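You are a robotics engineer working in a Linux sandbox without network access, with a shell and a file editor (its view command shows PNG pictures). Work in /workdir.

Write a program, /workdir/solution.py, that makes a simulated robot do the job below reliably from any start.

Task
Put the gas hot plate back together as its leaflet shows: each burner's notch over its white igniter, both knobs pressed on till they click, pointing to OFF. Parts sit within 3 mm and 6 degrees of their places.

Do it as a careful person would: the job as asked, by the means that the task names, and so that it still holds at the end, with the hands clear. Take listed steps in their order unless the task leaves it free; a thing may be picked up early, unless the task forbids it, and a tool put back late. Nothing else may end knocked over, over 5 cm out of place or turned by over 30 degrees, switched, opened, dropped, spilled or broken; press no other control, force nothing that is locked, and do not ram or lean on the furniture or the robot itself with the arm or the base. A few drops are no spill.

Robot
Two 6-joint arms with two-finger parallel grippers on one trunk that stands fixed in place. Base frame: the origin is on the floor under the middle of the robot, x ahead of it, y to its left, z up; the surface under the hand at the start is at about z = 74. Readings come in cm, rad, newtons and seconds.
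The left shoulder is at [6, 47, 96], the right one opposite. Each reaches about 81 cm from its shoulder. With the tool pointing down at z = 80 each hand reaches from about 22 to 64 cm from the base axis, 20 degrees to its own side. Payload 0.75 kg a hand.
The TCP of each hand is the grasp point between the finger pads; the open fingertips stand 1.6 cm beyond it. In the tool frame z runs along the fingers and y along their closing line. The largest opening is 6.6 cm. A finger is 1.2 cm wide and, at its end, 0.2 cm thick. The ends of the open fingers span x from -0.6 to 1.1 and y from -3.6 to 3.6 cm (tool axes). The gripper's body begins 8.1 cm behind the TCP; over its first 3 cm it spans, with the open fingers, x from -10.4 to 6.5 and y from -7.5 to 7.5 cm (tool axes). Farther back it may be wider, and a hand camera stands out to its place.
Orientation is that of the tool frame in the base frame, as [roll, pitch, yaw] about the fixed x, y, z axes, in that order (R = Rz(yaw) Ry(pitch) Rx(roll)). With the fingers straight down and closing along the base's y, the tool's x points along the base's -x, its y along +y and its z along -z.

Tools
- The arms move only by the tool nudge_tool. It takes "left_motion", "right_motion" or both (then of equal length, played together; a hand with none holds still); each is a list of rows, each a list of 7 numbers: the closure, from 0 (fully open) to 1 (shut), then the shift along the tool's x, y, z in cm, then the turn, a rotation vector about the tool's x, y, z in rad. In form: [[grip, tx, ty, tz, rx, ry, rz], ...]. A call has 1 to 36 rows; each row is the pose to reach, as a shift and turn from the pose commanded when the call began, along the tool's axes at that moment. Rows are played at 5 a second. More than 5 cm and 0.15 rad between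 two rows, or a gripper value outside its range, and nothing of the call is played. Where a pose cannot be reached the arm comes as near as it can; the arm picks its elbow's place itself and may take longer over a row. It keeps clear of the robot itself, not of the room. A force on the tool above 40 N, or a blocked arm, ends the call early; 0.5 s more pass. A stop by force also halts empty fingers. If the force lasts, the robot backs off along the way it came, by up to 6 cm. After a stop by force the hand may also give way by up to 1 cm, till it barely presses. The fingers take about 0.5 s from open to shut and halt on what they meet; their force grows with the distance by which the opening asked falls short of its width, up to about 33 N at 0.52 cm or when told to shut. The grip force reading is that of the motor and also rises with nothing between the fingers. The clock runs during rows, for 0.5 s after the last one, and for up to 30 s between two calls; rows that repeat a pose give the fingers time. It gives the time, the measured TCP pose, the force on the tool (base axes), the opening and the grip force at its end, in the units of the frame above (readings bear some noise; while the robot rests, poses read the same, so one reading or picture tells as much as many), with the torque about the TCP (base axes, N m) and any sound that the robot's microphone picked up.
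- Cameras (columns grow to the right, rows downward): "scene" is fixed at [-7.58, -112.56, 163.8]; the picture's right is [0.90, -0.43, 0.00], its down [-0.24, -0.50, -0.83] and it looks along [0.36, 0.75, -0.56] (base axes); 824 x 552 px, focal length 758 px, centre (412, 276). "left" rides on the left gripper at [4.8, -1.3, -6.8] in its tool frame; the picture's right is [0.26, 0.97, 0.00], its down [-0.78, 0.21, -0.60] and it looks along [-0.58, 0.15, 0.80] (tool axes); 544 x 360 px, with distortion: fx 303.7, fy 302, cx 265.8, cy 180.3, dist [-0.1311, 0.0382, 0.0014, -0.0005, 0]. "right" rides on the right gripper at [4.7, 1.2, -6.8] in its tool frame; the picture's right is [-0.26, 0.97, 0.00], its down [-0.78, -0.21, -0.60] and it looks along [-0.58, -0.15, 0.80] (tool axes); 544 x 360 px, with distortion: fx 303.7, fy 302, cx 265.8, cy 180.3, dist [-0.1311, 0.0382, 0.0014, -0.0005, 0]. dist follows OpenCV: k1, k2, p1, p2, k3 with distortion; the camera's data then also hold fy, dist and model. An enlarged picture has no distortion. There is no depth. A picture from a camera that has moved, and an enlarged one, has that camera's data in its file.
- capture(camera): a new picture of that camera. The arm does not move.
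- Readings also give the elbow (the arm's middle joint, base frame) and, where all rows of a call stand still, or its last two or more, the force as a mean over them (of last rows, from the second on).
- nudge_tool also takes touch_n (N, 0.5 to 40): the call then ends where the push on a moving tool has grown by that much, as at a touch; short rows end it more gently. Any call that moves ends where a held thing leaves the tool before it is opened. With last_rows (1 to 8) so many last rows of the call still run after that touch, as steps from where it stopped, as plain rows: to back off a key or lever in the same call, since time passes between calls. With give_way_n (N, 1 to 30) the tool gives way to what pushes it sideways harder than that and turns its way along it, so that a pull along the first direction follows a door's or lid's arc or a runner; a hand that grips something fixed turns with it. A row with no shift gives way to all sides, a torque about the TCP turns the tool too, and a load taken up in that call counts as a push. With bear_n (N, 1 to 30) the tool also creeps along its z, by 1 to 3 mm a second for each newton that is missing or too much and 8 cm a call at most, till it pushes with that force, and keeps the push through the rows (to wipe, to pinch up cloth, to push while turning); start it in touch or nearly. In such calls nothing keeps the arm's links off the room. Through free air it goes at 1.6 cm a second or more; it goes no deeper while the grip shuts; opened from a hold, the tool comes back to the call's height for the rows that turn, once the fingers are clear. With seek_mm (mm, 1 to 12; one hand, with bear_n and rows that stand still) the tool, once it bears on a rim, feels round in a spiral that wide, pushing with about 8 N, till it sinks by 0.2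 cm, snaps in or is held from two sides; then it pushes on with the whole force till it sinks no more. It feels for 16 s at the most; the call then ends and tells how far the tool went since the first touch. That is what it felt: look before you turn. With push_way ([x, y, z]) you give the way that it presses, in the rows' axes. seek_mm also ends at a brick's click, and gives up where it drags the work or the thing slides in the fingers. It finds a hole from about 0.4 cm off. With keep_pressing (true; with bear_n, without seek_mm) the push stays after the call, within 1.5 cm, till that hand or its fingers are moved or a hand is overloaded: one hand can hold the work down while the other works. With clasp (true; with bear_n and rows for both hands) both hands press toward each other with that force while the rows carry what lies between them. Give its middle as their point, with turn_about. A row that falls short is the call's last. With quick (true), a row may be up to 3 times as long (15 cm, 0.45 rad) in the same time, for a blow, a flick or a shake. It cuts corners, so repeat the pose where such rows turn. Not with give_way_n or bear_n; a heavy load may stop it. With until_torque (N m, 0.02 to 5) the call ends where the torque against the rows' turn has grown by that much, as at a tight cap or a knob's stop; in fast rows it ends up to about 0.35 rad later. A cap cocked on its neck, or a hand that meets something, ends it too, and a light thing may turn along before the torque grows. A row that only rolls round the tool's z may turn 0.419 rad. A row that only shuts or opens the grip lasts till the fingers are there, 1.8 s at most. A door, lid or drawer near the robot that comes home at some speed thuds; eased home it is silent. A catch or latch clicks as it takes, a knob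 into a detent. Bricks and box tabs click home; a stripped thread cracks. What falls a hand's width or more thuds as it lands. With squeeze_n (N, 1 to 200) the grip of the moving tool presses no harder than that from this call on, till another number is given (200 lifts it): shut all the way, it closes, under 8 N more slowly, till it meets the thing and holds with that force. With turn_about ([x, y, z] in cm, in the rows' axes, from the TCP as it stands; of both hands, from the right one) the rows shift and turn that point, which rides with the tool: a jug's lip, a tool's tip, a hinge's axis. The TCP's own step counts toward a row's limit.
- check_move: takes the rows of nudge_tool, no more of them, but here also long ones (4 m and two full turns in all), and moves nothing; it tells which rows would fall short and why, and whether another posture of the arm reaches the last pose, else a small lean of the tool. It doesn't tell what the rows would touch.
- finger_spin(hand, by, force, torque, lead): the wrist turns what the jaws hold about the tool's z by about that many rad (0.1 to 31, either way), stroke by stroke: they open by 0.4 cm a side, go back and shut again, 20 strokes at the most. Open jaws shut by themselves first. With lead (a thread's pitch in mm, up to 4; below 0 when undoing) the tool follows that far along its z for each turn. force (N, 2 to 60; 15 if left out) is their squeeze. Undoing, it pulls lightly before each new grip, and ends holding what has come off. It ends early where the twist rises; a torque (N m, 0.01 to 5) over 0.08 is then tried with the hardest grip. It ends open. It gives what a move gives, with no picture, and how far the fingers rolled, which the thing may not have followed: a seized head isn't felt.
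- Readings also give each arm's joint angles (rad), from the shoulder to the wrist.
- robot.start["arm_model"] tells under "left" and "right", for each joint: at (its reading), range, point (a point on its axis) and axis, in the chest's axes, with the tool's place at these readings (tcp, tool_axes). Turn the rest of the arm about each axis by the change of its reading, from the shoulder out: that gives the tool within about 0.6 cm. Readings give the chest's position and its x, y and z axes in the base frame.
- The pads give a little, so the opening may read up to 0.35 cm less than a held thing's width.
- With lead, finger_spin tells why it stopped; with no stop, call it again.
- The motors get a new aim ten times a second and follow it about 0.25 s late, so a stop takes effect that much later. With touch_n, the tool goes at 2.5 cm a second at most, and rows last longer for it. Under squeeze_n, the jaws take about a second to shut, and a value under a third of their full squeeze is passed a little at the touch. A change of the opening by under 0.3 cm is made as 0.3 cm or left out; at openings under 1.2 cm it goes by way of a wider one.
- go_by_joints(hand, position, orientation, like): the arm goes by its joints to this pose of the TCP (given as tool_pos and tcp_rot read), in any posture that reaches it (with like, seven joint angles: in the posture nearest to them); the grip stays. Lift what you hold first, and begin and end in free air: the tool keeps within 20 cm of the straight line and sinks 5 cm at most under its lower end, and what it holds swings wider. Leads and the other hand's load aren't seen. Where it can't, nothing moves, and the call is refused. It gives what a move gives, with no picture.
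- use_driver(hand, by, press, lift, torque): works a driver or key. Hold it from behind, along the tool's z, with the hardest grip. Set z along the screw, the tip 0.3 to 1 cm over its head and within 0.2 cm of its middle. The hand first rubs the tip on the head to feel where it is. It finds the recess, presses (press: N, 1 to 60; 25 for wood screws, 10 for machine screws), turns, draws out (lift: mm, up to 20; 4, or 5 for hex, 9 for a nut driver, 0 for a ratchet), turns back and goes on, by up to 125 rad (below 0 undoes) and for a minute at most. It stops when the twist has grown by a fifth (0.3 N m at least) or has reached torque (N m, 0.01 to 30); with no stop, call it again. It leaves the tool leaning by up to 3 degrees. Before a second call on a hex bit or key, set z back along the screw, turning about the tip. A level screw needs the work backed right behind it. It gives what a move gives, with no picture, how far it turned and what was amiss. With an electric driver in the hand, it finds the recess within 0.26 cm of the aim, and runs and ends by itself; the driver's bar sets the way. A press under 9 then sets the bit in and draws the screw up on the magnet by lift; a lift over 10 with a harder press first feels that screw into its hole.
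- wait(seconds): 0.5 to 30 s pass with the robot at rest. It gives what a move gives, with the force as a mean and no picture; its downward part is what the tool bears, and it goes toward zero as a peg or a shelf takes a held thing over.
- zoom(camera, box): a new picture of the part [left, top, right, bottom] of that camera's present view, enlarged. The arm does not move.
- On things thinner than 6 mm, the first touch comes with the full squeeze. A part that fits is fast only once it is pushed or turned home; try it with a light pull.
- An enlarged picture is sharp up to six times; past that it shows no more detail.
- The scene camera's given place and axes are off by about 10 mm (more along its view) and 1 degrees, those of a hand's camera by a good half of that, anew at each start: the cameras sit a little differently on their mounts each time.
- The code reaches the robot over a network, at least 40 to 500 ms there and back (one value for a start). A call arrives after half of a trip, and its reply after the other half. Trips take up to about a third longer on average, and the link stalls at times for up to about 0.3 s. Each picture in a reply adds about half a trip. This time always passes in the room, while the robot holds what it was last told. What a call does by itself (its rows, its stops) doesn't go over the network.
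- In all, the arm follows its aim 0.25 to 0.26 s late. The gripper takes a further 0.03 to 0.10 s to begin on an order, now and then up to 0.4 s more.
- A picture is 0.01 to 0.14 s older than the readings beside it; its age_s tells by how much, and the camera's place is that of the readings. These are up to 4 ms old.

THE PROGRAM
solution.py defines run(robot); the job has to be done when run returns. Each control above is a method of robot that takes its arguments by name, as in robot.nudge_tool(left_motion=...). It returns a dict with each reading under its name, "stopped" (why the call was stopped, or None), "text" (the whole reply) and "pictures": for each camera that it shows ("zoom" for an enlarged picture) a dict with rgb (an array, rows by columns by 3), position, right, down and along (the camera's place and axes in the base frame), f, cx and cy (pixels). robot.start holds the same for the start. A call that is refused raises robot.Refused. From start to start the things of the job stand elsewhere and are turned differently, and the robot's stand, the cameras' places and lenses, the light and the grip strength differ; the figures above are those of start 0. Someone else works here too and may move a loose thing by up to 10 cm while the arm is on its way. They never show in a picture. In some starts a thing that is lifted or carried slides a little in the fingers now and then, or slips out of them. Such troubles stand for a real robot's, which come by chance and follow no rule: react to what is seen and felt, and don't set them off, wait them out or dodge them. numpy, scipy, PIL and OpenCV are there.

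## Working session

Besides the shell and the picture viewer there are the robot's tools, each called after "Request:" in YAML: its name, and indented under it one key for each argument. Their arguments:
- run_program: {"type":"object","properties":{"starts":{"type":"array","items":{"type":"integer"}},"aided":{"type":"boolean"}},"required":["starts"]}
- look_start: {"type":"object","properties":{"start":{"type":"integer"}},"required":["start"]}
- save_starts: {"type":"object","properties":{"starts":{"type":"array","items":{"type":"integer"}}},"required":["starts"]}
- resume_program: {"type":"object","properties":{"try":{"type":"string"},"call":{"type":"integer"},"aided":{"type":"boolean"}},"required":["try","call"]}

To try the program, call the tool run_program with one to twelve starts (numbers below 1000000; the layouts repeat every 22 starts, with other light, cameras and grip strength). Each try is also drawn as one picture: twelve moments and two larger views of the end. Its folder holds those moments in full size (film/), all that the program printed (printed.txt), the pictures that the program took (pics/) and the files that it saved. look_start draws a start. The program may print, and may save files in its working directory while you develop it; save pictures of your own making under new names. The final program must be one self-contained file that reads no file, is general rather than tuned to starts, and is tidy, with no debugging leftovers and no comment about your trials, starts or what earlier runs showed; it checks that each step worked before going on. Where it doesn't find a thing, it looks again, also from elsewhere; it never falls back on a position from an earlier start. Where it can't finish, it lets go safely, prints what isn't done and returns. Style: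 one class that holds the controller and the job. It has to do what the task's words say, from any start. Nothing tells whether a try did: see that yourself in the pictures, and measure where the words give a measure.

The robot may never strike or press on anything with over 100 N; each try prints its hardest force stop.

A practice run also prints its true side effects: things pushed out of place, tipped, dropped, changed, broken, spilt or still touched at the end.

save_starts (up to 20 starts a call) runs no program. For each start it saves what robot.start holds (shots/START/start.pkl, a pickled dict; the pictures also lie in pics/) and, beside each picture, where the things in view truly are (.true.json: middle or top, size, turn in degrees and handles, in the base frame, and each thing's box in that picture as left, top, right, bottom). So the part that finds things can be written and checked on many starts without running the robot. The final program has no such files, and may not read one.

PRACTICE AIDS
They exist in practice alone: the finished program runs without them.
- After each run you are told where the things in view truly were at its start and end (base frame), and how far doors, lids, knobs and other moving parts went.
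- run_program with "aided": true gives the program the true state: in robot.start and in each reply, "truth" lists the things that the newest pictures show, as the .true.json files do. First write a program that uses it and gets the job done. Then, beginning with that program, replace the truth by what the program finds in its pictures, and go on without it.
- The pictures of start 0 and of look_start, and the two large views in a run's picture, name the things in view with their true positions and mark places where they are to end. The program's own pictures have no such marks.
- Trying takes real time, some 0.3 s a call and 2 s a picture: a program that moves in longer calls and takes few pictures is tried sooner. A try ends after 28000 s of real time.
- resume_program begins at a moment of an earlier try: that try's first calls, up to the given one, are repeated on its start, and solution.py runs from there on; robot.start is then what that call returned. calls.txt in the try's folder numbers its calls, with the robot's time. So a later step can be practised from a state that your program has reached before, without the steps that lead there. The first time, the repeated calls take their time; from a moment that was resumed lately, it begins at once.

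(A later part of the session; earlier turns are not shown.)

```bash
cd /workdir; sed -n 1,440p src/e_job.py
```

```text
# ---------------------------------------------------------------- the job

UP = np.array([0.0, 0.0, 1.0])
PAD = shift(PAD_X, 0, 1.0)
RUN_UP = DEG * np.array([0.7, 1.6, 1.5, 1.2, 1.6, 1.2])
SEEN, CLEAR = 0.55, 0.78


def log(*a): #DBG
    with open("log.txt", "a") as f: print(*a, file=f) #DBG
class Trouble(Exception):
    """A step did not go as planned."""


class Stopped(Trouble):
    """The robot ended a motion on its force reading, which the joints' friction alone can bring about."""


class Moved(Trouble):
    """A thing does not show where it was."""


def middle_of(part):
    return (part.pose @ shift(0, 0, part.kind.height / 2))[:3, 3]


def approach(part, grip):
    """The direction from which the hand comes down on a part, and how far off it lines up."""
    return part.pose[:3, Z] if tilt_of(part.pose) > 10 * DEG else UP, part.kind.height + 1 - min(grip.low, 1)


class HotPlateJob:
    """Drives both arms through the steps of the leaflet."""

    def __init__(self, robot):
        self.robot, self.state = robot, robot.start
        self.plate, self.board, self.parts = None, None, []
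        self.seats = [Record(kind=kind, pose=shift(0, y, 0) @ kind.seat, part=None, done=False, failed_grasps=[])
                      for kind, y in STEPS]
        self.clicks = 0
        self.arms = []
        for name, side in (("left", LEFT), ("right", RIGHT)):
            arm = Record(name=name, side=side, offsets=np.zeros(6), base=np.zeros(3), mount=MOUNT[side],
                         opening=FULL_OPENING, part=None, lag=np.zeros(6), sense=np.ones(6), up=UP,
                         in_step=False, parked=False)
            self.read(arm)
            arm.aim = arm.joints
            self.arms.append(arm)

    # ------------------------------------------------------------ readings

    def read(self, arm):
        pose = shift(*self.state[f"{arm.name}_tool_pos"])
        pose[:3, :3] = Rotation.from_euler("xyz", self.state[f"{arm.name}_tcp_rot"]).as_matrix()
        arm.joints, arm.width = inverse(arm.side, pose), self.state[f"{arm.name}_grip_width"]

    @staticmethod
    def tool_at(arm, joints):
        return shift(*arm.base) @ forward(arm.side, joints + arm.offsets)

    def tool(self, arm):
        """Where the tool truly is."""
        return self.tool_at(arm, arm.joints)

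    @staticmethod
    def solve(arm, tool):
        """The joint readings at which the tool is truly at this pose."""
        return inverse(arm.side, shift(*-arm.base) @ tool) - arm.offsets

    def look(self, arm, around=None, radius=0.0):
        """A picture from the hand camera, enlarged around a point if one is given."""
        if around is None:
            picture = self.robot.capture(camera=arm.name)["pictures"][arm.name]
        else:
            local = apply(inv(self.tool(arm) @ arm.mount), around[None])[0]
            size = np.array(arm.size[::-1])
            half = size / 2 * np.clip(2 * radius * arm.lens.focal[1] / max(local[Z], 1) / size[1], 0.36, 0.98)
            middle = np.clip(project(arm.lens, local), half, size - half)
            box = np.r_[middle - half, middle + half]
            picture = self.robot.zoom(camera=arm.name, box=box.round().astype(int).tolist())["pictures"]["zoom"]
        lens = Record(focal=np.array([picture["f"], picture.get("fy", picture["f"])]),
                      centre=np.array([picture["cx"], picture["cy"]]) - 0.5,
                      distortion=np.array(picture.get("dist", np.zeros(5)), float))
        image = np.float32(picture["rgb"])
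        if around is None:
            arm.lens, arm.size = lens, image.shape[:2]
        return Record(image=image, lens=lens, pose=self.tool(arm) @ arm.mount, arm=arm, joints=arm.joints,
                      free=free_of_fingers(image.shape, lens, arm.mount, arm.width))

    # ------------------------------------------------------------ motion

    def play(self, arm, waypoints):
        """Runs the arm through these joint angles, in rows short enough for the robot."""
        path = [arm.aim]
        for joints in waypoints:
            poses = forward(arm.side, np.linspace(path[-1], joints, 9))
            moves = 8 * to_vector(inv(poses[:-1]) @ poses[1:])
            rows = 1 + int(max(norm(moves[:, :3], axis=1).max() / 3.5, norm(moves[:, 3:], axis=1).max() / 0.12))
            path += list(np.linspace(path[-1], joints, rows + 1)[1:])
        closure = 1 - arm.opening / FULL_OPENING
        arm.parked = False
        for first in range(0, len(path) - 1, 30):
            stretch = np.array(path[first:first + 31])
            poses = forward(arm.side, stretch)
            rows = [[closure, *row] for row in to_vector(inv(poses[0]) @ poses[1:]).tolist()]
            self.state = self.robot.nudge_tool(**{f"{arm.name}_motion": rows})
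            self.read(arm)
            self.clicks += bool(re.search("heard.*(snap|click)", self.state["text"]))
            if "heard" in self.state["text"]: log("      " + re.search("heard.*", self.state["text"])[0]) #DBG
            miss, stopped = to_vector(inv(poses[-1]) @ forward(arm.side, arm.joints)), self.state["stopped"]
            if stopped or norm(miss[:3]) > 8 or norm(miss[3:]) > 0.2:
                log("      STOP", stopped, arm.joints.round(2), self.state[arm.name + "_ft_force"], sys._getframe(1).f_code.co_name, sys._getframe(2).f_code.co_name) #DBG
                arm.aim, arm.in_step = arm.joints, False
                if arm.part and stopped and "left the tool" in stopped:
                    self.note_release(arm)
                if stopped and "force" in stopped:
                    raise Stopped(f"the {arm.name} arm was stopped by force")
                raise Trouble(f"the {arm.name} arm stopped: {stopped or 'it fell short'}")
            arm.aim = stretch[-1]

    def get_in_step(self, arm):
        """Rows count from the robot's commanded pose; one absolute move makes that known again."""
        if not arm.in_step:
            pose = forward(arm.side, arm.aim)
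            self.state = self.robot.go_by_joints(
                hand=arm.name, position=pose[:3, 3].tolist(), like=np.insert(arm.aim, 2, 0).tolist(),
                orientation=Rotation.from_matrix(pose[:3, :3]).as_euler("xyz").tolist())
            self.read(arm)
            arm.in_step = not self.state["stopped"]

    def set_opening(self, arm, opening):
        arm.opening = min(opening, FULL_OPENING)
        self.play(arm, [arm.aim] * 3)

    def travel(self, arm, tool):
        """Brings the tool to a pose through free air, with the other arm out of the way."""
        for other in self.arms:
            if other is not arm and not other.parked:
                self.park(other)
        self.fly(arm, self.solve(arm, tool))

    def park(self, arm):
        self.fly(arm, inverse(arm.side, shift(27, -55 * arm.side, 104) @ hand_pose(np.pi, 0)))
        arm.parked = True

    def fly(self, arm, joints):
        """Goes to a posture, lifting the shoulder wherever things are near.

        With a heavy part the shoulder goes up first, rests on the way across and comes down last.
        """
        hull = hand_hull(arm.side, arm.width)[0]
        if arm.part:
            hull = np.vstack([hull, apply(inv(arm.grasp), arm.part.kind.shape.edges[::5, :3])])
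        heights, band = self.flying_heights(), FRICTION * [0, 1, 1, 0, 0, 0]
        for attempt in range(12):
            path = np.linspace(arm.joints, joints, 2 + int(np.abs(joints - arm.joints) @ [25, 25, 15, 8, 8, 6]))
            for _ in range(3):
                points = apply(self.tool_at(arm, path), hull)
                lever = norm(points[..., :2] - shoulder(arm.side)[:2], axis=-1)
                lacking = (heights[cells_of(points)] + min(attempt, 4) - points[..., Z]) / np.maximum(lever, 25)
                path[:, 1] -= maximum_filter1d(np.clip(lacking.max(1), 0, 0.2), 7)
                if self.laden(arm):
                    path[:, 1] = path[:, 1].min()
            across = path - band
            if self.laden(arm):
                path[:, 2] -= 2 * DEG
                across = path + band * np.sign(joints[2] - arm.joints[2])
            with suppress(Stopped):
                self.play(arm, [*[path[0] - band] * 3, *across, across[-1], *[joints + band] * 3] - self.sag(arm))
                return self.get_in_step(arm)
        raise Trouble(f"the {arm.name} arm is blocked")

    @staticmethod
    def laden(arm):
        return arm.part is not None and arm.part.kind is GRATE

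    def overloaded(self, arm):
        return self.laden(arm) and too_far_to_lift(arm.joints)

    def sag(self, arm):
        return SAG + HEAVY_SAG * self.laden(arm)

    def lead(self, arm, direction):
        """How far the aim must lie ahead of the joints: going down (1), at rest (0) or going up (-1)."""
        return direction * arm.sense * FRICTION - self.sag(arm) + arm.lag

    def line_up(self, arm, goal):
        """Comes down on a tool pose with a run-up, so that each joint's friction always acts the same way."""
        joints = self.solve(arm, goal)
        start = joints - arm.sense * RUN_UP
        aims = np.vstack([[start + self.lead(arm, -1)] * 4, np.linspace(start, joints, 11) + self.lead(arm, 1)])
        if self.overloaded(arm):
            aims[:, 1] = np.maximum(aims[:, 1], arm.joints[1] - 3.2 * DEG)
        self.play(arm, aims)
        return joints - arm.joints

    def settle_over(self, arm, target, probes, tolerance):
        """Lines the tool up until the probes (tool frame) lie over their places.

        target() looks and gives the tool pose that is wanted; the last one is returned.
        """
        goal, arm.lag = target(), np.zeros(6)
        arm.sense = np.where(self.solve(arm, shift(*-arm.up) @ goal) < self.solve(arm, goal), -1, 1)
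        arm.sense[[1, 2, 4]] = 1, 1, -1
        for attempt in range(10):
            if self.solve(arm, goal)[2] < JOINT_LOW[2] + 0.3:
                break
            with suppress(Stopped):
                error = self.line_up(arm, goal)
                goal = target()
                miss = norm(np.cross(apply(self.tool(arm), probes) - apply(goal, probes), arm.up), axis=1).max()
                log(f"      settle {attempt} miss {miss:.2f} h {self.height_over(arm, goal):.2f} err", np.round(error / DEG, 2)) #DBG
                height = self.height_over(arm, goal)
                if miss < tolerance * (1 + 0.15 * attempt) and (-0.45 < height or self.overloaded(arm)) and height < 0.45:
                    return goal
                arm.lag = np.clip(arm.lag + error * (0.4 if attempt else 0.7), -2 * DEG, 2 * DEG)
        raise Trouble(f"the {arm.name} hand could not be lined up")

    def glide(self, arm, goal, heights, direction):
        """Moves the tool along its way of approach, to these heights over a pose."""
        self.play(arm, self.solve(arm, shift(*np.outer(arm.up, heights)) @ goal) + self.lead(arm, direction))

    def height_over(self, arm, goal):
        return (self.tool(arm) - goal)[:3, 3] @ arm.up

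    def aimed_height(self, arm, goal):
        return (self.tool_at(arm, arm.aim - self.lead(arm, 1)) - goal)[:3, 3] @ arm.up

    def lower(self, arm, goal, beyond=0.5):
        """Lowers the tool onto a pose, aiming at most so far beyond it; gives the height that is left."""
        aim = self.aimed_height(arm, goal)
        limit = aim - self.height_over(arm, goal) - beyond
        with suppress(Stopped):
            while aim > limit and self.height_over(arm, goal) > 0.07:
                end = max(aim - max(self.height_over(arm, goal) - 0.12, 0.2), limit)
                self.glide(arm, goal, np.linspace(aim, end, 2 + int((aim - end) / 0.25))[1:], 1)
                aim = end
                log("      lower", round(aim, 2), (self.tool(arm) - goal)[:3, 3].round(2), self.state[arm.name + "_ft_force"]) #DBG
        return self.height_over(arm, goal)

    def press(self, arm, goal):
        """Pushes ever harder until a click is heard."""
        aim, clicks = self.aimed_height(arm, goal), self.clicks
        with suppress(Stopped):
            while aim > -3.5 and self.clicks == clicks:
                aim -= 0.3
                self.glide(arm, goal, [aim + 0.15, aim], 1)
                log("      press", round(aim, 2), (self.tool(arm) - goal)[:3, 3].round(2), self.state[arm.name + "_ft_force"]) #DBG

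    def rise(self, arm, height):
        if self.overloaded(arm):
            return None
        goal = shift(*height * arm.up) @ self.tool(arm)
        for _ in range(4):
            with suppress(Stopped):
                start = min(self.height_over(arm, goal), 0)
                return self.glide(arm, goal, np.linspace(start, 0, 2 + int(-start / 0.5)), -1)
        raise Trouble(f"the {arm.name} hand is stuck")

    # ------------------------------------------------------------ room

    def terrain(self, without=None):
        """Map of the height of the things on the table, the leaflets behind it and the robot's platform."""
        heights = np.full(MAP_X.shape, self.board[Z, 3])
        if without is not None:
            up, origin = without.pose[:3, 2:].T
            underside = origin[Z] - ((MAP_X - origin[X]) * up[X] + (MAP_Y - origin[Y]) * up[Y]) / max(up[Z], 0.3)
            heights = np.where(distance_from(without.pose) < 6,
                               np.clip(underside, heights - BOARD_THICKNESS, heights), heights)
        leaflets = np.minimum(TABLE_Z + 2 * (MAP_X - self.board[X, 3] - BOARD_HALF[X] - 7), TABLE_Z + 28)
        heights = np.maximum.reduce([heights, leaflets, heights_of(PLATE, self.plate, 23)])
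        heights[MAP_X < PLATFORM_X] = PLATFORM_Z
        for part in self.parts:
            if part is not without and all(part is not arm.part for arm in self.arms):
                heights = np.maximum(heights, heights_of(part.kind.shape, part.pose, part.kind.radius + 2))
        return np.float32(heights)

    def flying_heights(self):
        if self.plate is None:
            return np.full(MAP_X.shape, TABLE_Z + 16)
        return np.maximum(widen(self.terrain(), 2.5) + 1.5, self.plate[Z, 3] + 0.5)

    def room(self, part):
        """The terrain for handling a part, widened a little and a lot."""
        heights = self.terrain(part)
        for seat in self.seats:
            heights[(distance_from(self.plate @ seat.pose) < 3.1) & (heights < self.plate[Z, 3] + 2.2)] = self.plate[Z, 3]
        return widen(heights, 0.25), widen(heights, 1.25)

    def tool_costs(self, arm, tools, opening, room, overload=0.0):
        """Cost of tool poses by posture and by the room for the hand; infinite where they won't do."""
        joints = self.solve(arm, tools)
        costs = strain(joints) + np.where(too_far_to_lift(joints), overload, 0)
        good = np.isfinite(costs)
        costs[good] += 0.5 * strain(self.solve(arm, shift(0, 0, 3) @ tools[good]))
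        hull, margins = hand_hull(arm.side, opening)
        extra = []
        for some in np.array_split(tools[good], good.sum() // 3000 + 1):
            points = apply(some, hull)
            cells, level = cells_of(points), points[..., Z] - margins
            tight, wide = ((level - heights[cells]).min(-1) for heights in room)
            extra.append(np.where(tight < 0, np.inf, np.clip(-2 * wide, 0, 2)))
        costs[good] += np.concatenate(extra)
        return costs

    def viewpoints(self, arm, point, distance):
        """Tool poses that aim the camera at a point from so far, their costs and their directions from it."""
        tools = hand_pose(*grid(DEG * np.arange(0, 360, 15), DEG * np.arange(-10, 61, 10)))
        sights = apply(tools @ arm.mount, np.array([[0, -0.15 * distance, distance]]))[:, 0]
        tools[:, :3, 3] = point - sights
        heights = self.flying_heights()
        costs = self.tool_costs(arm, tools, FULL_OPENING, (heights, heights))
        return tools, costs, unit((tools @ arm.mount)[:, :3, 3] - point)

    def look_from_above(self, point, distance, count=1, radius=None):
        """Pictures of a point by the empty hand that gets there best: from above, then from the side.

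        Near the table's edge the camera keeps to the robot's side, so that the dark floor isn't behind the point.
        """
        choices = [(arm, *self.viewpoints(arm, point, distance)) for arm in self.arms if not arm.part]
        arm, tools, costs, sights = min(choices, key=lambda choice: (
            choice[2] + 8 * (1 - choice[3][:, Z])).min() + 0.3 * choice[0].parked)
        costs = costs + 4 * np.maximum(sights[:, X], 0) * (point[X] < self.board[X, 3] - 0.8 * BOARD_HALF[X])
        first = (costs + 8 * (1 - sights[:, Z])).argmin()
        second = (costs + 6 * np.abs(norm(sights - sights[first], axis=1) - 0.6)).argmin()
        views = []
        for index in [first, second][:count]:
            if np.isfinite(costs[index]):
                self.travel(arm, tools[index])
                views.append(self.look(arm, point, radius) if radius else self.look(arm))
        return views

    # ------------------------------------------------------------ the hot plate, and calibration on it

    def find_hot_plate(self):
        """Looks over the table with either hand until the plate shows; gives its pose."""
        top = TABLE_Z + BOARD_THICKNESS + PLATE_HEIGHT
        for x, y, heading in ((34, 14, 165), (38, 30, 180), (30, 4, 200), (40, 18, 130), (26, 20, 180)):
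            for arm in self.arms:
                if not arm.part:
                    self.travel(arm, shift(x, -arm.side * y, 106) @ hand_pose(-arm.side * heading * DEG, 0))
                    found = find_plate(self.look(arm), top)
                    if found.score > 0.65 and found.count > 200:
                        return shift(*found.pose[:3, 3]) @ turn(Z, yaw_of(found.pose))
        raise Trouble("the hot plate was not found")

    def find_mount(self, arm, images):
        arm.mount, score = fit_mount(arm.side, arm.lens, np.mean(images, 0))
        log("mount", arm.name, to_vector(inv(MOUNT[arm.side]) @ arm.mount).round(3), round(score, 2)) #DBG

    def sight_plate(self, arm):
        """The plate as the camera sees it from many postures of the arm."""
        seats = apply(self.plate, np.array([[x, y, 0] for x in (KNOB_X, BURNER_X) for y in (SEAT_Y, -SEAT_Y)]))
        seats = seats[np.argsort(norm(seats - shoulder(arm.side), axis=1))]
        postures = []
        for point, distance in ((seats[0], 30), (seats[1], 24), (seats[2], 27), (seats[:2].mean(0), 21)):
            tools, costs, _ = self.viewpoints(arm, point, distance)
            postures += list(self.solve(arm, tools[(costs < 4) & (tools[:, Z, 3] > self.plate[Z, 3] + 9)]))
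        chosen = [min(postures, key=lambda joints: abs(joints[5]))]
        while len(chosen) < 9:
            spread = norm((np.array(postures)[:, None] - chosen) * [4, 4, 2, 1.5, 1.5, 0.5], axis=2).min(1)
            chosen.append(postures[spread.argmax()])
        views, sightings = [], []
        for joints in sorted(chosen, key=lambda joints: joints[5]):
            self.travel(arm, self.tool_at(arm, joints))
            views.append(self.look(arm))
        self.find_mount(arm, [view.image for view in views])
        for view in views:
            view.pose = self.tool_at(arm, view.joints) @ arm.mount
            view.free = free_of_fingers(view.image.shape, view.lens, arm.mount, FULL_OPENING)
            found = fit(PLATE, slide_onto_edges(PLATE, self.plate, view, 60), [view],
                        [3, 3, 3, 0.1, 0.1, 0.1], (1.5, 1.2, *WIDE))
            if found.score < 0.6:
                found = find_plate(view, self.plate[Z, 3])
            log("   plate view", round(found.score, 2), found.count, to_vector(inv(self.plate) @ found.pose).round(2)) #DBG
            if found.score > 0.6 and found.count > 120:
                sightings.append((view, inv(view.pose) @ found.pose, found.certainty))
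        return sightings

    def calibrate(self):
        """Learns the plate's pose, each arm's joint offsets and each camera's place on its hand."""
        for _ in range(3):
            self.plate = self.find_hot_plate()
            self.board = self.board_under_plate()
            sightings = [self.sight_plate(arm) for arm in sorted(self.arms, key=lambda arm: arm.parked)]
            if min(map(len, sightings)) >= 5 and self.adjust(sum(sightings, [])) > 0.85:
                return
        raise Trouble("the arms could not be calibrated on the hot plate")

    def board_under_plate(self):
        """Where to look for the board: the plate stands toward its back."""
        return shift(-6.5, 0, -PLATE_HEIGHT) @ shift(*self.plate[:3, 3])

    def adjust(self, sightings):
        """Sets the plate's pose and the arms' errors to explain the sightings; gives the share explained."""
        plate, mounts = self.plate, [arm.mount for arm in self.arms]
        doubt = np.r_[5, 5, 5, 1, np.tile([0.03] * 6 + [0.25] * 3 + [0.03] * 3 + [0.004] * 3, 2)]
        noise = np.diag(np.square([0.04] * 3 + [0.002] * 3))
        weights = [inv(np.linalg.cholesky(inv(certainty + np.eye(6)) + noise)) for _, _, certainty in sightings]

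        def misfit(scaled):
            values = scaled * doubt
            self.plate = plate @ shift(*values[:3]) @ turn(Z, values[3])
            for arm, mount, own in zip(self.arms, mounts, values[4:].reshape(2, -1)):
                arm.offsets, arm.base, arm.mount = own[:6], own[6:9], from_vector(own[9:]) @ mount
            errors = [weight @ to_vector(inv(self.tool_at(view.arm, view.joints) @ view.arm.mount @ seen) @ self.plate)
                      for (view, seen, _), weight in zip(sightings, weights)]
            return np.concatenate([*errors, scaled])

        result = least_squares(misfit, np.zeros(len(doubt)), max_nfev=8)
        result = least_squares(misfit, result.x, loss="cauchy", f_scale=2.5, max_nfev=12)
        errors = misfit(result.x)[:-len(doubt)].reshape(-1, 6)
        log("calibrated", self.plate[:3, 3].round(2), round(yaw_of(self.plate) / DEG, 2), "rms", errors.std(0).round(2), len(errors)) #DBG
        for arm in self.arms: log("  ", (arm.offsets / DEG).round(2), arm.base.round(2)) #DBG
        return np.mean(norm(errors, axis=1) < 8)

    def plate_in(self, views):
        """The plate as these views show it, which takes out what is left of the arm's errors; None if it has moved."""
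        for reaches in (NARROW, WIDE):
            found = fit(PLATE, self.plate, views, [0.1] * 3 + [0.002] * 3, reaches, self.scenery())
            log(f"      plate {found.score:.2f} {found.count}", to_vector(inv(self.plate) @ found.pose).round(3)) #DBG
            if found.score > 0.45:
                return found.pose if found.count > 40 else self.plate
        return None

    def follow_plate(self):
        """Finds the plate again; what lies on it has gone along with it."""
        old, pose = self.plate, self.find_hot_plate()
        riders = [part for part in self.parts if part.pose[Z, 3] > old[Z, 3] - 1]
        self.plate = shift(0, 0, old[Z, 3] - pose[Z, 3]) @ pose
        for reaches in (None, WIDE):
            if reaches:
                views = [view for y in (-SEAT_Y, SEAT_Y) for view in self.look_from_above((pose @ shift(-3, y, 0))[:3, 3], 24)]
                self.plate = fit(PLATE, self.plate, views, [1, 1, 0.02, 1e-4, 1e-4, 0.05], reaches, self.scenery()).pose
            for part in riders:
                part.pose = self.plate @ inv(old) @ part.pose
            old = self.plate
        log("   FOLLOWED plate", self.plate[:3, 3].round(2), yaw_of(self.plate) / DEG) #DBG

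    # ------------------------------------------------------------ measuring the parts
```

```bash
cd /workdir; sed -n 441,900p src/e_job.py
```

```text
    def scenery(self, without=None):
        """Shapes that can hide or lie behind another."""
        things = [(part.kind.shape, part.pose) for part in self.parts if part is not without]
        return things if without is None else things + [(PLATE, self.plate)]

    def refit(self, part, views, guesses, doubt, pivot=np.eye(4)):
        """Fits a part from guesses (pose, reaches, bar); tells whether it was seen.

        A guess is only tried while no fit has reached its bar. Seen along its axis a part looks
        much alike at two tilts, so a fit that tips it must be clearly better.
        """
        near = [thing for thing in self.scenery(part) if norm((thing[1] - part.pose)[:3, 3]) < 32]
        best = Record(merit=-1)
        tried = 0 #DBG
        for pose, reaches, bar in guesses:
            if best.merit < bar:
                found = fit(part.kind.shape, pose, views, doubt, reaches, near, pivot)
                found.score *= min(found.count / 20, 1)
                found.merit = found.score - 0.9 * min(tilt_of(inv(part.pose) @ found.pose), 0.2)
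                best = max(best, found, key=lambda result: result.merit)
                tried += 1 #DBG
        self.dump(part, views, doubt, pivot, near, best) #DBG
        if best.score > SEEN:
            spin = yaw_of(inv(best.pose) @ part.pose) if part.kind.turns > 4 else 0
            part.pose = best.pose @ turn(Z, spin)
        self.show(views[-1], part, f"{part.kind.name} {best.score:.2f} {best.count} n{tried}") #DBG
        return best.score > SEEN

    def track(self, part, view, doubt):
        slid = slide_onto_edges(part.kind.shape, part.pose, view, 60)
        guesses = [(part.pose, NARROW, CLEAR), (part.pose, WIDE, CLEAR), (slid, WIDE, CLEAR)]
        return self.refit(part, [view], guesses, doubt)

    def study(self, part):
        """Looks closely at a part from two sides; gives the views, or None if it isn't there."""
        kind = part.kind
        views = self.look_from_above(middle_of(part), 17 + kind.radius, 2, kind.radius + 2)
        guesses = [(part.pose @ turn(Z, flip), WIDE, 1) for flip in ((0, np.pi) if kind is KNOB else (0,))]
        if not views or not self.refit(part, views, guesses, [1, 1, 1, 0.3, 0.3, 0.3]):
            return None
        if kind.material == BRASS:
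            part.pose = face_mark(kind, part.pose, views)
        level = tilt_of(part.pose) < (2 if kind is GRATE else 8) * DEG
        if level:
            part.pose = shift(*part.pose[:3, 3]) @ turn(Z, yaw_of(part.pose))
        doubt = [0.3, 0.3, 0.3, *[0.002 if level else 0.1] * 2, 0.1]
        return views if self.refit(part, views, [(part.pose, NARROW, CLEAR)], doubt) else None

    def measure_held(self, arm, view):
        """Learns how the part lies in the fingers."""
        part, tool, pivot = arm.part, self.tool(arm), arm.planned @ PAD

        def swung(*angles):
            return tool @ PAD @ from_vector(arm.slip + [0, 0, 0, *angles]) @ inv(pivot)

        part.pose = swung(0, 0, 0)
        guesses = [(part.pose, NARROW, CLEAR), *[(swung(0, 0, spin), WIDE, CLEAR) for spin in (0, 0.15, -0.15)]]
        guesses += [(swung(*tip, 0), WIDE, SEEN) for tip in ((0, 0.2), (0, -0.2), (0.2, 0), (-0.2, 0))]
        if not self.refit(part, [view], guesses, [0.2, 0.04, 0.2, 0.02, 0.025, 0.06], pivot):
            raise Trouble(f"the {part.kind.name} has slipped")
        arm.grasp = inv(part.pose) @ tool
        slip = to_vector(inv(PAD) @ inv(arm.grasp) @ pivot) * [1, 0, 1, 1, 1, 1]
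        log(f"      held width {arm.width}", to_vector(inv(PAD) @ inv(arm.grasp) @ pivot).round(3)) #DBG
        if norm((slip - arm.slip) * [1, 1, 1, 4, 4, 4]) > 0.3:
            arm.slip = slip

    def is_near(self, seat):
        return norm((self.plate @ seat.pose - seat.part.pose)[:3, 3]) < 3

    def is_seated(self, seat, views):
        """Whether the part, as just measured in these views, sits in its place."""
        kind, part = seat.kind, seat.part
        if not self.is_near(seat) or (plate := self.plate_in(views)) is None:
            return False
        error = inv(plate @ seat.pose) @ part.pose
        period = 2 * np.pi / kind.turns
        yaw = 0 if kind.turns > 4 else (yaw_of(error) + period / 2) % period - period / 2
        log(f"      seat error", error[:3, 3].round(2), f"tilt {tilt_of(error) / DEG:.1f} yaw {yaw / DEG:.1f}") #DBG
        return (norm(error[:2, 3]) < 0.24 and abs(error[Z, 3]) < 0.22 and tilt_of(error) < 3.5 * DEG
                and abs(yaw) < 4.8 * DEG and (kind is not KNOB or part.clicked))

    # ------------------------------------------------------------ searching

    def ground(self):
        """Map of the height at which a loose part would lie."""
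        return np.maximum(self.board[Z, 3], heights_of(PLATE_BODY, self.plate, 23))

    def table_top(self):
        return apply(inv(self.board), MAP_POINTS)[..., X] > -BOARD_HALF[X] - TABLE_BEFORE_BOARD

    def around_board(self, margin=4):
        return beyond_board(self.board, MAP_POINTS) < margin

    def survey(self, area, distance=31):
        """Pictures that between them show the area of the map."""
        views, unseen, ground = [], area.astype(np.float32), self.ground()
        for _ in range(12):
            if unseen.sum() < 0.02 * area.sum():
                break
            cell = np.unravel_index((cv2.blur(unseen, (81, 101)) * cv2.blur(unseen, (9, 9))).argmax(), unseen.shape)
            point = np.array([MAP_X[cell], MAP_Y[cell], ground[cell]])
            unseen[distance_from(shift(*point)) < 6] = 0
            for view in self.look_from_above(point, distance):
                views.append(view)
                unseen[from_above(view, ground, self.plate)[1] & (distance_from(view.pose) < 22)] = 0
        self.dump_survey(views) #DBG
        return views

    def take_stock(self):
        """Finds the board and the parts on it."""
        self.board = self.board_under_plate()
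        for distance in (31, 27):
            views = self.survey(self.around_board() & (self.ground() < self.plate[Z, 3] - 1), distance)
            board = find_board(views, self.plate)
            if board is not None:
                self.board = board
                return self.add_missing_parts(views, self.around_board())
        raise Trouble("the board was not found")

    def search(self, area, distance):
        self.add_missing_parts(self.survey(area & self.table_top(), distance), area)

    def is_missing(self, kind, pose=None):
        """Whether a part of this kind is still missing, and no known part explains what shows at the pose."""
        rivals = [part for part in self.parts if pose is not None and (part.kind is kind or (
            part.pose[Z, 3] < self.plate[Z, 3] - 1 and max(part.kind.radius, kind.radius) < PAN.radius))]
        return (sum(part.kind is kind for part in self.parts) < sum(seat.kind is kind for seat in self.seats)
                and all(norm((part.pose - pose)[:2, 3]) > kind.radius for part in rivals))

    def add_missing_parts(self, views, area):
        """Adds the parts that the views show; a likely spot that they leave in doubt gets a closer look."""
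        ground, table, spots = self.ground(), self.table_top(), []
        for kind in filter(self.is_missing, KINDS):
            colours = np.where(table[..., None], mosaic(views, ground + 0.65 * kind.height, self.plate), np.nan)
            likely = [spot for spot in likely_spots(kind, colours, self.plate, area & table) if self.is_missing(kind, spot)]
            spots += [(kind, shift(0, 0, ground[cells_of(spot[:3, 3])]) @ spot) for spot in likely[:5]]

        def add(spots, views):
            others = [(PLATE, self.plate), *self.scenery()]
            fits = [(kind, recognise(kind, spot, 1.5 if spot[Z, 3] > ground.min() + 1 else 0.25, views, others))
                    for kind, spot in spots]
            for kind, found in sorted(fits, key=lambda pair: -pair[1].score):
                if found.score > 0.62 and self.is_missing(kind, found.pose):
                    self.parts.append(Record(kind=kind, pose=found.pose, clicked=False))
                    log(f"   found {kind.name} {found.score:.2f}", found.pose[:3, 3].round(1), f"tilt {tilt_of(found.pose) / DEG:.0f} yaw {yaw_of(found.pose) / DEG:.0f}") #DBG

        add(spots, views)
        for kind, spot in spots:
            if self.is_missing(kind, spot):
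                log("   closer look", kind.name, spot[:3, 3]) #DBG
                add([(kind, spot)], self.look_from_above(spot[:3, 3], 20 + kind.radius))

    # ------------------------------------------------------------ planning

    def turned_seats(self, seat):
        return self.plate @ seat.pose @ turn(Z, np.arange(seat.kind.turns) * 2 * np.pi / seat.kind.turns)

    def free_spots(self, part):
        """Poses on the board where the part can be laid down."""
        kind = part.kind
        yaws = [0] if kind.turns > 4 else np.arange(12) * 30 * DEG / kind.turns
        x, y, yaw = grid(np.arange(-16, 17, 2), np.arange(-42, 43, 2.5), yaws)
        spots = self.board @ shift(x, y, 0) @ turn(Z, yaw)
        points = apply(spots, kind.shape.edges[::len(kind.shape.edges) // 120, :3])
        clear = widen(self.terrain(part), 1.25)[cells_of(points)] < self.board[Z, 3] + 0.1
        return spots[(clear & (beyond_board(self.board, points) < -0.4)).all(1)]

    def seat_costs(self, arm, seat, hands, opening, room):
        """Tool poses that seat a part held by each of the grasps, level or a little tipped, and their costs."""
        tips = np.reshape(seat.kind.tips, (-1, 1, 1))
        tools = (shift(0, 0, seat.kind.radius * tips) @ self.turned_seats(seat)[:, None] @ hands
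                 @ PAD @ turn(Y, tips) @ inv(PAD))
        costs = self.tool_costs(arm, tools, opening, room, 2 * (seat.kind is GRATE)) + 12 * tips
        return tools.reshape(-1, len(hands), 4, 4), costs.reshape(-1, len(hands))

    def take_costs(self, arm, seat, grip, room):
        """Cost of each grasp of a grip on the seat's part as it lies; those like a failed one cost more."""
        part = seat.part
        tools, (up, hover) = part.pose @ grip.hands, approach(part, grip)
        overload = 30 * (part.kind is GRATE and not self.is_near(seat))
        costs = grip.costs + np.maximum(self.tool_costs(arm, tools, grip.opening, room, overload),
                                        self.tool_costs(arm, shift(*hover * up) @ tools, FULL_OPENING, room))
        for failed_arm, tool in seat.failed_grasps:
            likeness = np.exp(-norm(to_vector(inv(tool) @ tools) * [0.2, 0.2, 0.2, 2, 2, 2], axis=1) ** 2)
            costs += 8 * likeness * (failed_arm is arm)
        return costs

    def plan(self, seat, regrasp_cost):
        """How to take a seat's part: the arm, the grip and the grasp, and the spot to set it down at first, if any."""
        part = seat.part
        room = self.room(part)
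        ways = [Record(arm=arm, grip=grip, take=self.take_costs(arm, seat, grip, room),
                       put=self.seat_costs(arm, seat, grip.hands, grip.opening, room)[1].min(0))
                for arm in self.arms for grip in part.kind.grips]
        options = [((way.take + way.put).min(), way, (way.take + way.put).argmin(), None) for way in ways]

        def by_way_of(spots, way, end):
            """Each of some good grasps for one end of the way, with its cost for each spot."""
            for index in np.argsort(end)[:150:len(end) // 400 + 1]:
                if np.isfinite(end[index]):
                    tools = shift(0, 0, -0.1) @ spots @ way.grip.hands[index]
                    yield index, end[index] + self.tool_costs(
                        way.arm, tools, way.grip.opening, room, 30 * (part.kind is GRATE))

        if min(option[0] for option in options) > regrasp_cost + 2 and len(spots := self.free_spots(part)):
            onward = np.full(len(spots), np.inf)
            for way in ways:
                for _, costs in by_way_of(spots, way, way.put + way.grip.costs):
                    onward = np.minimum(onward, costs)
            onward += regrasp_cost + 0.01 * norm((spots - part.pose)[:, :2, 3], axis=1)
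            options += [((costs + onward).min(), way, index, spots[(costs + onward).argmin()])
                        for way in ways for index, costs in by_way_of(spots, way, way.take)]
        cost, way, index, spot = min(options, key=lambda option: option[0])
        log(f"   plan cost {cost:.1f} {way.arm.name} w{way.grip.width} lean {np.arcsin(way.grip.hands[index][2, 0]) / DEG:.0f}", None if spot is None else spot[:2, 3], np.round([o[0] for o in options[:len(ways)]], 1)) #DBG
        if not np.isfinite(cost):
            raise Trouble(f"the {part.kind.name} cannot be brought to its place")
        return way.arm, way.grip, way.grip.hands[index], spot

    def room_for_held(self, arm):
        """The room with a little allowance, since a part never lies in the fingers quite as planned."""
        return [heights - 0.3 for heights in self.room(arm.part)]

    @staticmethod
    def best_for_held(arm, tools, costs):
        """The held part's pose at the best of these tool poses."""
        if not np.isfinite(costs).any():
            raise Trouble(f"the {arm.part.kind.name} cannot be put down as it is held")
        return tools.reshape(-1, 4, 4)[costs.argmin()] @ inv(arm.grasp)

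    # ------------------------------------------------------------ handling

    def pick(self, arm, part, grip, grasp):
        """Takes a part with the tool at this pose in its frame, and lifts it."""
        kind = part.kind
        arm.up, hover = approach(part, grip)

        def target():
            view = self.look(arm, middle_of(part), kind.radius + 1.5)
            if not self.track(part, view, [0.3, 0.3, 0.1, 0.004, 0.004, 0.03]):
                raise Moved(f"the {kind.name} is no longer where it lay")
            return shift(*hover * arm.up) @ part.pose @ grasp

        self.travel(arm, shift(0, 0, 1.5) @ shift(*hover * arm.up) @ part.pose @ grasp)
        goal = shift(*-hover * arm.up) @ self.settle_over(arm, target, PAD[None, :3, 3], 0.14)
        self.set_opening(arm, grip.opening)
        if self.lower(arm, goal) > 0.35:
            raise Trouble(f"the fingers did not get down around the {kind.name}")
        log("   at grasp", to_vector(inv(goal) @ self.tool(arm)).round(3)) #DBG
        slip = to_vector(inv(self.tool(arm) @ PAD) @ goal @ PAD) * [1, 0, 1, 0, 1, 0]
        self.set_opening(arm, 0)
        log("   width", arm.width) #DBG
        if abs(arm.width - grip.width) > 0.45:
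            raise Trouble(f"the fingers did not close on the {kind.name}")
        arm.part, arm.grip, arm.planned, arm.grasp, arm.slip, arm.up = part, grip, grasp, grasp, slip, UP
        part.clicked = False
        self.rise(arm, 3)
        self.measure_held(arm, self.look(arm))

    def hold_over(self, arm, seat):
        """Lines the held part up just over its seat; gives the tool pose that seats it."""
        kind = seat.kind
        hover = kind.entry + 0.8
        choices = self.seat_costs(arm, seat, arm.grasp[None], arm.grip.opening, self.room_for_held(arm))
        place = inv(self.plate) @ self.best_for_held(arm, *choices)
        log(f"   place tip {tilt_of(place) / DEG:.0f}", self.solve(arm, self.plate @ place @ arm.grasp).round(2)) #DBG

        def target():
            view = self.look(arm)
            self.measure_held(arm, view)
            plate = self.plate_in([view])
            if plate is None:
                raise Moved("the hot plate is no longer where it stood")
            return shift(0, 0, hover) @ plate @ place @ arm.grasp

        if not (self.overloaded(arm) and self.is_near(seat)):
            self.travel(arm, shift(0, 0, hover + 2.5) @ self.plate @ place @ arm.grasp)
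        radius = kind.radius if kind.turns <= 4 else 0
        probes = apply(inv(arm.grasp), ring(radius, 0, 4))
        return shift(0, 0, -hover) @ self.settle_over(arm, target, probes, 0.07 + 0.005 * radius)

    def put_on(self, arm, seat):
        """Sets the held part into its seat and lets go."""
        part = arm.part
        for _ in range(2):
            try:
                goal = self.hold_over(arm, seat)
            except Moved:
                self.follow_plate()
                goal = self.hold_over(arm, seat)
            clicks = self.clicks
            if self.lower(arm, goal, 0.7) < 0.28:
                if seat.kind is KNOB and self.clicks == clicks:
                    self.press(arm, goal)
                part.clicked = self.clicks > clicks
                self.release(arm)
                part.pose = self.plate @ seat.pose @ turn(Z, yaw_of(inv(self.plate @ seat.pose) @ part.pose))
                return
            log("   NOT IN") #DBG
            self.rise(arm, 2.5)
        raise Trouble(f"the {seat.kind.name} does not go into its place")

    def lay_down(self, arm, spot=None):
        """Lays the held part on the board, on the nearest free spot if none is given."""
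        if spot is None:
            tools = self.free_spots(arm.part) @ arm.grasp
            costs = self.tool_costs(arm, tools, arm.grip.opening, self.room_for_held(arm), 30 * self.laden(arm))
            spot = self.best_for_held(arm, tools, costs + 0.1 * norm((tools - self.tool(arm))[:, :2, 3], axis=1))
        goal = spot @ arm.grasp
        self.travel(arm, shift(0, 0, 4) @ goal)
        self.settle_over(arm, lambda: shift(0, 0, 1.5) @ goal, PAD[None, :3, 3], 0.4)
        self.lower(arm, shift(0, 0, -0.1) @ goal)
        self.release(arm)

    def set_down_here(self, arm):
        """Lowers the held part onto whatever lies under it."""
        points = apply(self.tool(arm) @ inv(arm.grasp), arm.part.kind.shape.edges[:, :3])
        gap = (points[:, Z] - self.terrain()[cells_of(points)]).min()
        self.lower(arm, shift(0, 0, -max(gap, 0)) @ self.tool(arm))

    def note_release(self, arm):
        arm.part.pose, arm.part = self.tool(arm) @ inv(arm.grasp), None

    def release(self, arm):
        """Takes the push out of the joints, lets go and draws the hand back."""
        opening = arm.grip.opening if arm.part else arm.width + 1
        if arm.part:
            self.note_release(arm)
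        with suppress(Stopped):
            self.play(arm, [arm.joints + self.lead(arm, 0)])
        self.set_opening(arm, opening)
        self.rise(arm, 4)
        self.set_opening(arm, FULL_OPENING)
        arm.up = UP

    def recover(self):
        """Leaves both hands empty, open and in free air."""
        for arm in self.arms:
            if arm.part and arm.width < arm.grip.width - 0.6:
                self.note_release(arm)
            with suppress(Trouble, self.robot.Refused):
                if arm.part and not self.overloaded(arm):
                    self.lay_down(arm)
            with suppress(Trouble, self.robot.Refused):
                if arm.part:
                    self.set_down_here(arm)
            with suppress(Trouble, self.robot.Refused):
                if arm.opening < FULL_OPENING:
                    self.release(arm)

    # ------------------------------------------------------------ the steps

    def find_part(self, seat):
        """Gives the seat the nearest part of its kind, measured afresh; returns the views, or None if there is none."""
        lost_at = None
        for distance in (27, 31, 24, 34, None):
            free = [part for part in self.parts if part.kind is seat.kind
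                    and all(other is seat or other.part is not part for other in self.seats)]
            if free:
                seat.part = min(free, key=lambda part: norm((part.pose - self.plate @ seat.pose)[:3, 3]))
                if views := self.study(seat.part):
                    return views
                lost_at = seat.part.pose if distance == 27 else None
                self.parts = [part for part in self.parts if part is not seat.part]
            if lost_at is not None:
                self.search(distance_from(lost_at) < 11 + seat.kind.radius, distance)
            elif distance:
                self.search(self.around_board(4 if distance > 26 else 8), distance)
            lost_at = None
        return None

    def check(self, arm, seat):
        """Whether the picture from where the hand let go shows the part in its seat."""
        view = self.look(arm)
        return self.track(seat.part, view, [0.3, 0.3, 0.3, 0.04, 0.04, 0.06]) and self.is_seated(seat, [view])

    def install(self, seat):
        """Carries out one step of the leaflet, trying again after any trouble; tells whether it is done."""
        regrasp_cost = 4
        for _ in range(9):
            try:
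                views = self.find_part(seat)
                if not views:
                    print(f"No {seat.kind.name} was found.")
                    return False
                if self.is_seated(seat, views):
                    return True
                arm, grip, grasp, spot = self.plan(seat, regrasp_cost)
                seat.failed_grasps.append((arm, seat.part.pose @ grasp))
                self.pick(arm, seat.part, grip, grasp)
                seat.failed_grasps.pop()
                if spot is not None:
                    self.lay_down(arm, spot)
                    regrasp_cost += 5
                    continue
                self.put_on(arm, seat)
                if self.check(arm, seat):
                    return True
                self.note("check failed") #DBG
            except (Trouble, self.robot.Refused) as trouble:
                print(f"Trying again: {trouble}.")
                log(f"   TROUBLE {trouble}") #DBG
                self.recover()
        return False

    def run(self):
        try:
            for arm in self.arms:
                self.park(arm)
            self.calibrate()
            self.take_stock()
            for seat in self.seats:
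                log("==", seat.kind.name, seat.pose[Y, 3], self.state["time"]) #DBG
                seat.done = self.install(seat)
                if not seat.done:
                    break
        except (Trouble, self.robot.Refused) as trouble:
            print(trouble)
        self.recover()
        for arm in self.arms:
            with suppress(Trouble, self.robot.Refused):
                self.park(arm)
        left = [seat.kind.name for seat in self.seats if not seat.done]
        print("Not done: " + ", ".join(left) if left else "The hot plate is together.")
    def note(self, text): #DBG
        log("   NOTE", text); print(text) #DBG
    def show(self, view, part, text): #DBG
        self.shown = getattr(self, "shown", 0) + 1 #DBG
        log(f"      [fit{self.shown}] {text}", part.pose[:3, 3].round(2), f"tilt {tilt_of(part.pose) / DEG:.1f} yaw {yaw_of(part.pose) / DEG:.1f}") #DBG
    def pack(self, views): #DBG
        return [dict(png=cv2.imencode(".png", np.uint8(v.image))[1], lens=v.lens, pose=v.pose, free=np.packbits(v.free), mount=v.arm.mount, width=v.arm.width) for v in views] #DBG
    def dump(self, part, views, doubt, pivot, near, found): #DBG
        names = lambda shape: next((k.name for k, _ in STEPS if k.shape is shape), "plate") #DBG
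        pickle.dump(dict(kind=part.kind.name, guess=part.pose, views=self.pack(views), doubt=doubt, pivot=pivot, near=[(names(a), b) for a, b in near], found=found), open(f"fit{getattr(self, 'shown', 0) + 1:03d}.pkl", "wb")) #DBG
    def dump_survey(self, views): #DBG
        self.surveys = getattr(self, "surveys", 0) + 1 #DBG
        log("   SURVEY", self.surveys, len(views)) #DBG
        pickle.dump(dict(views=self.pack(views), plate=self.plate, parts=[(p.kind.name, p.pose) for p in self.parts], board=self.board), open(f"survey{self.surveys}.pkl", "wb")) #DBG


def run(robot):
    np.set_printoptions(precision=3, suppress=True, linewidth=170) #DBG
    HotPlateJob(robot).run()
```

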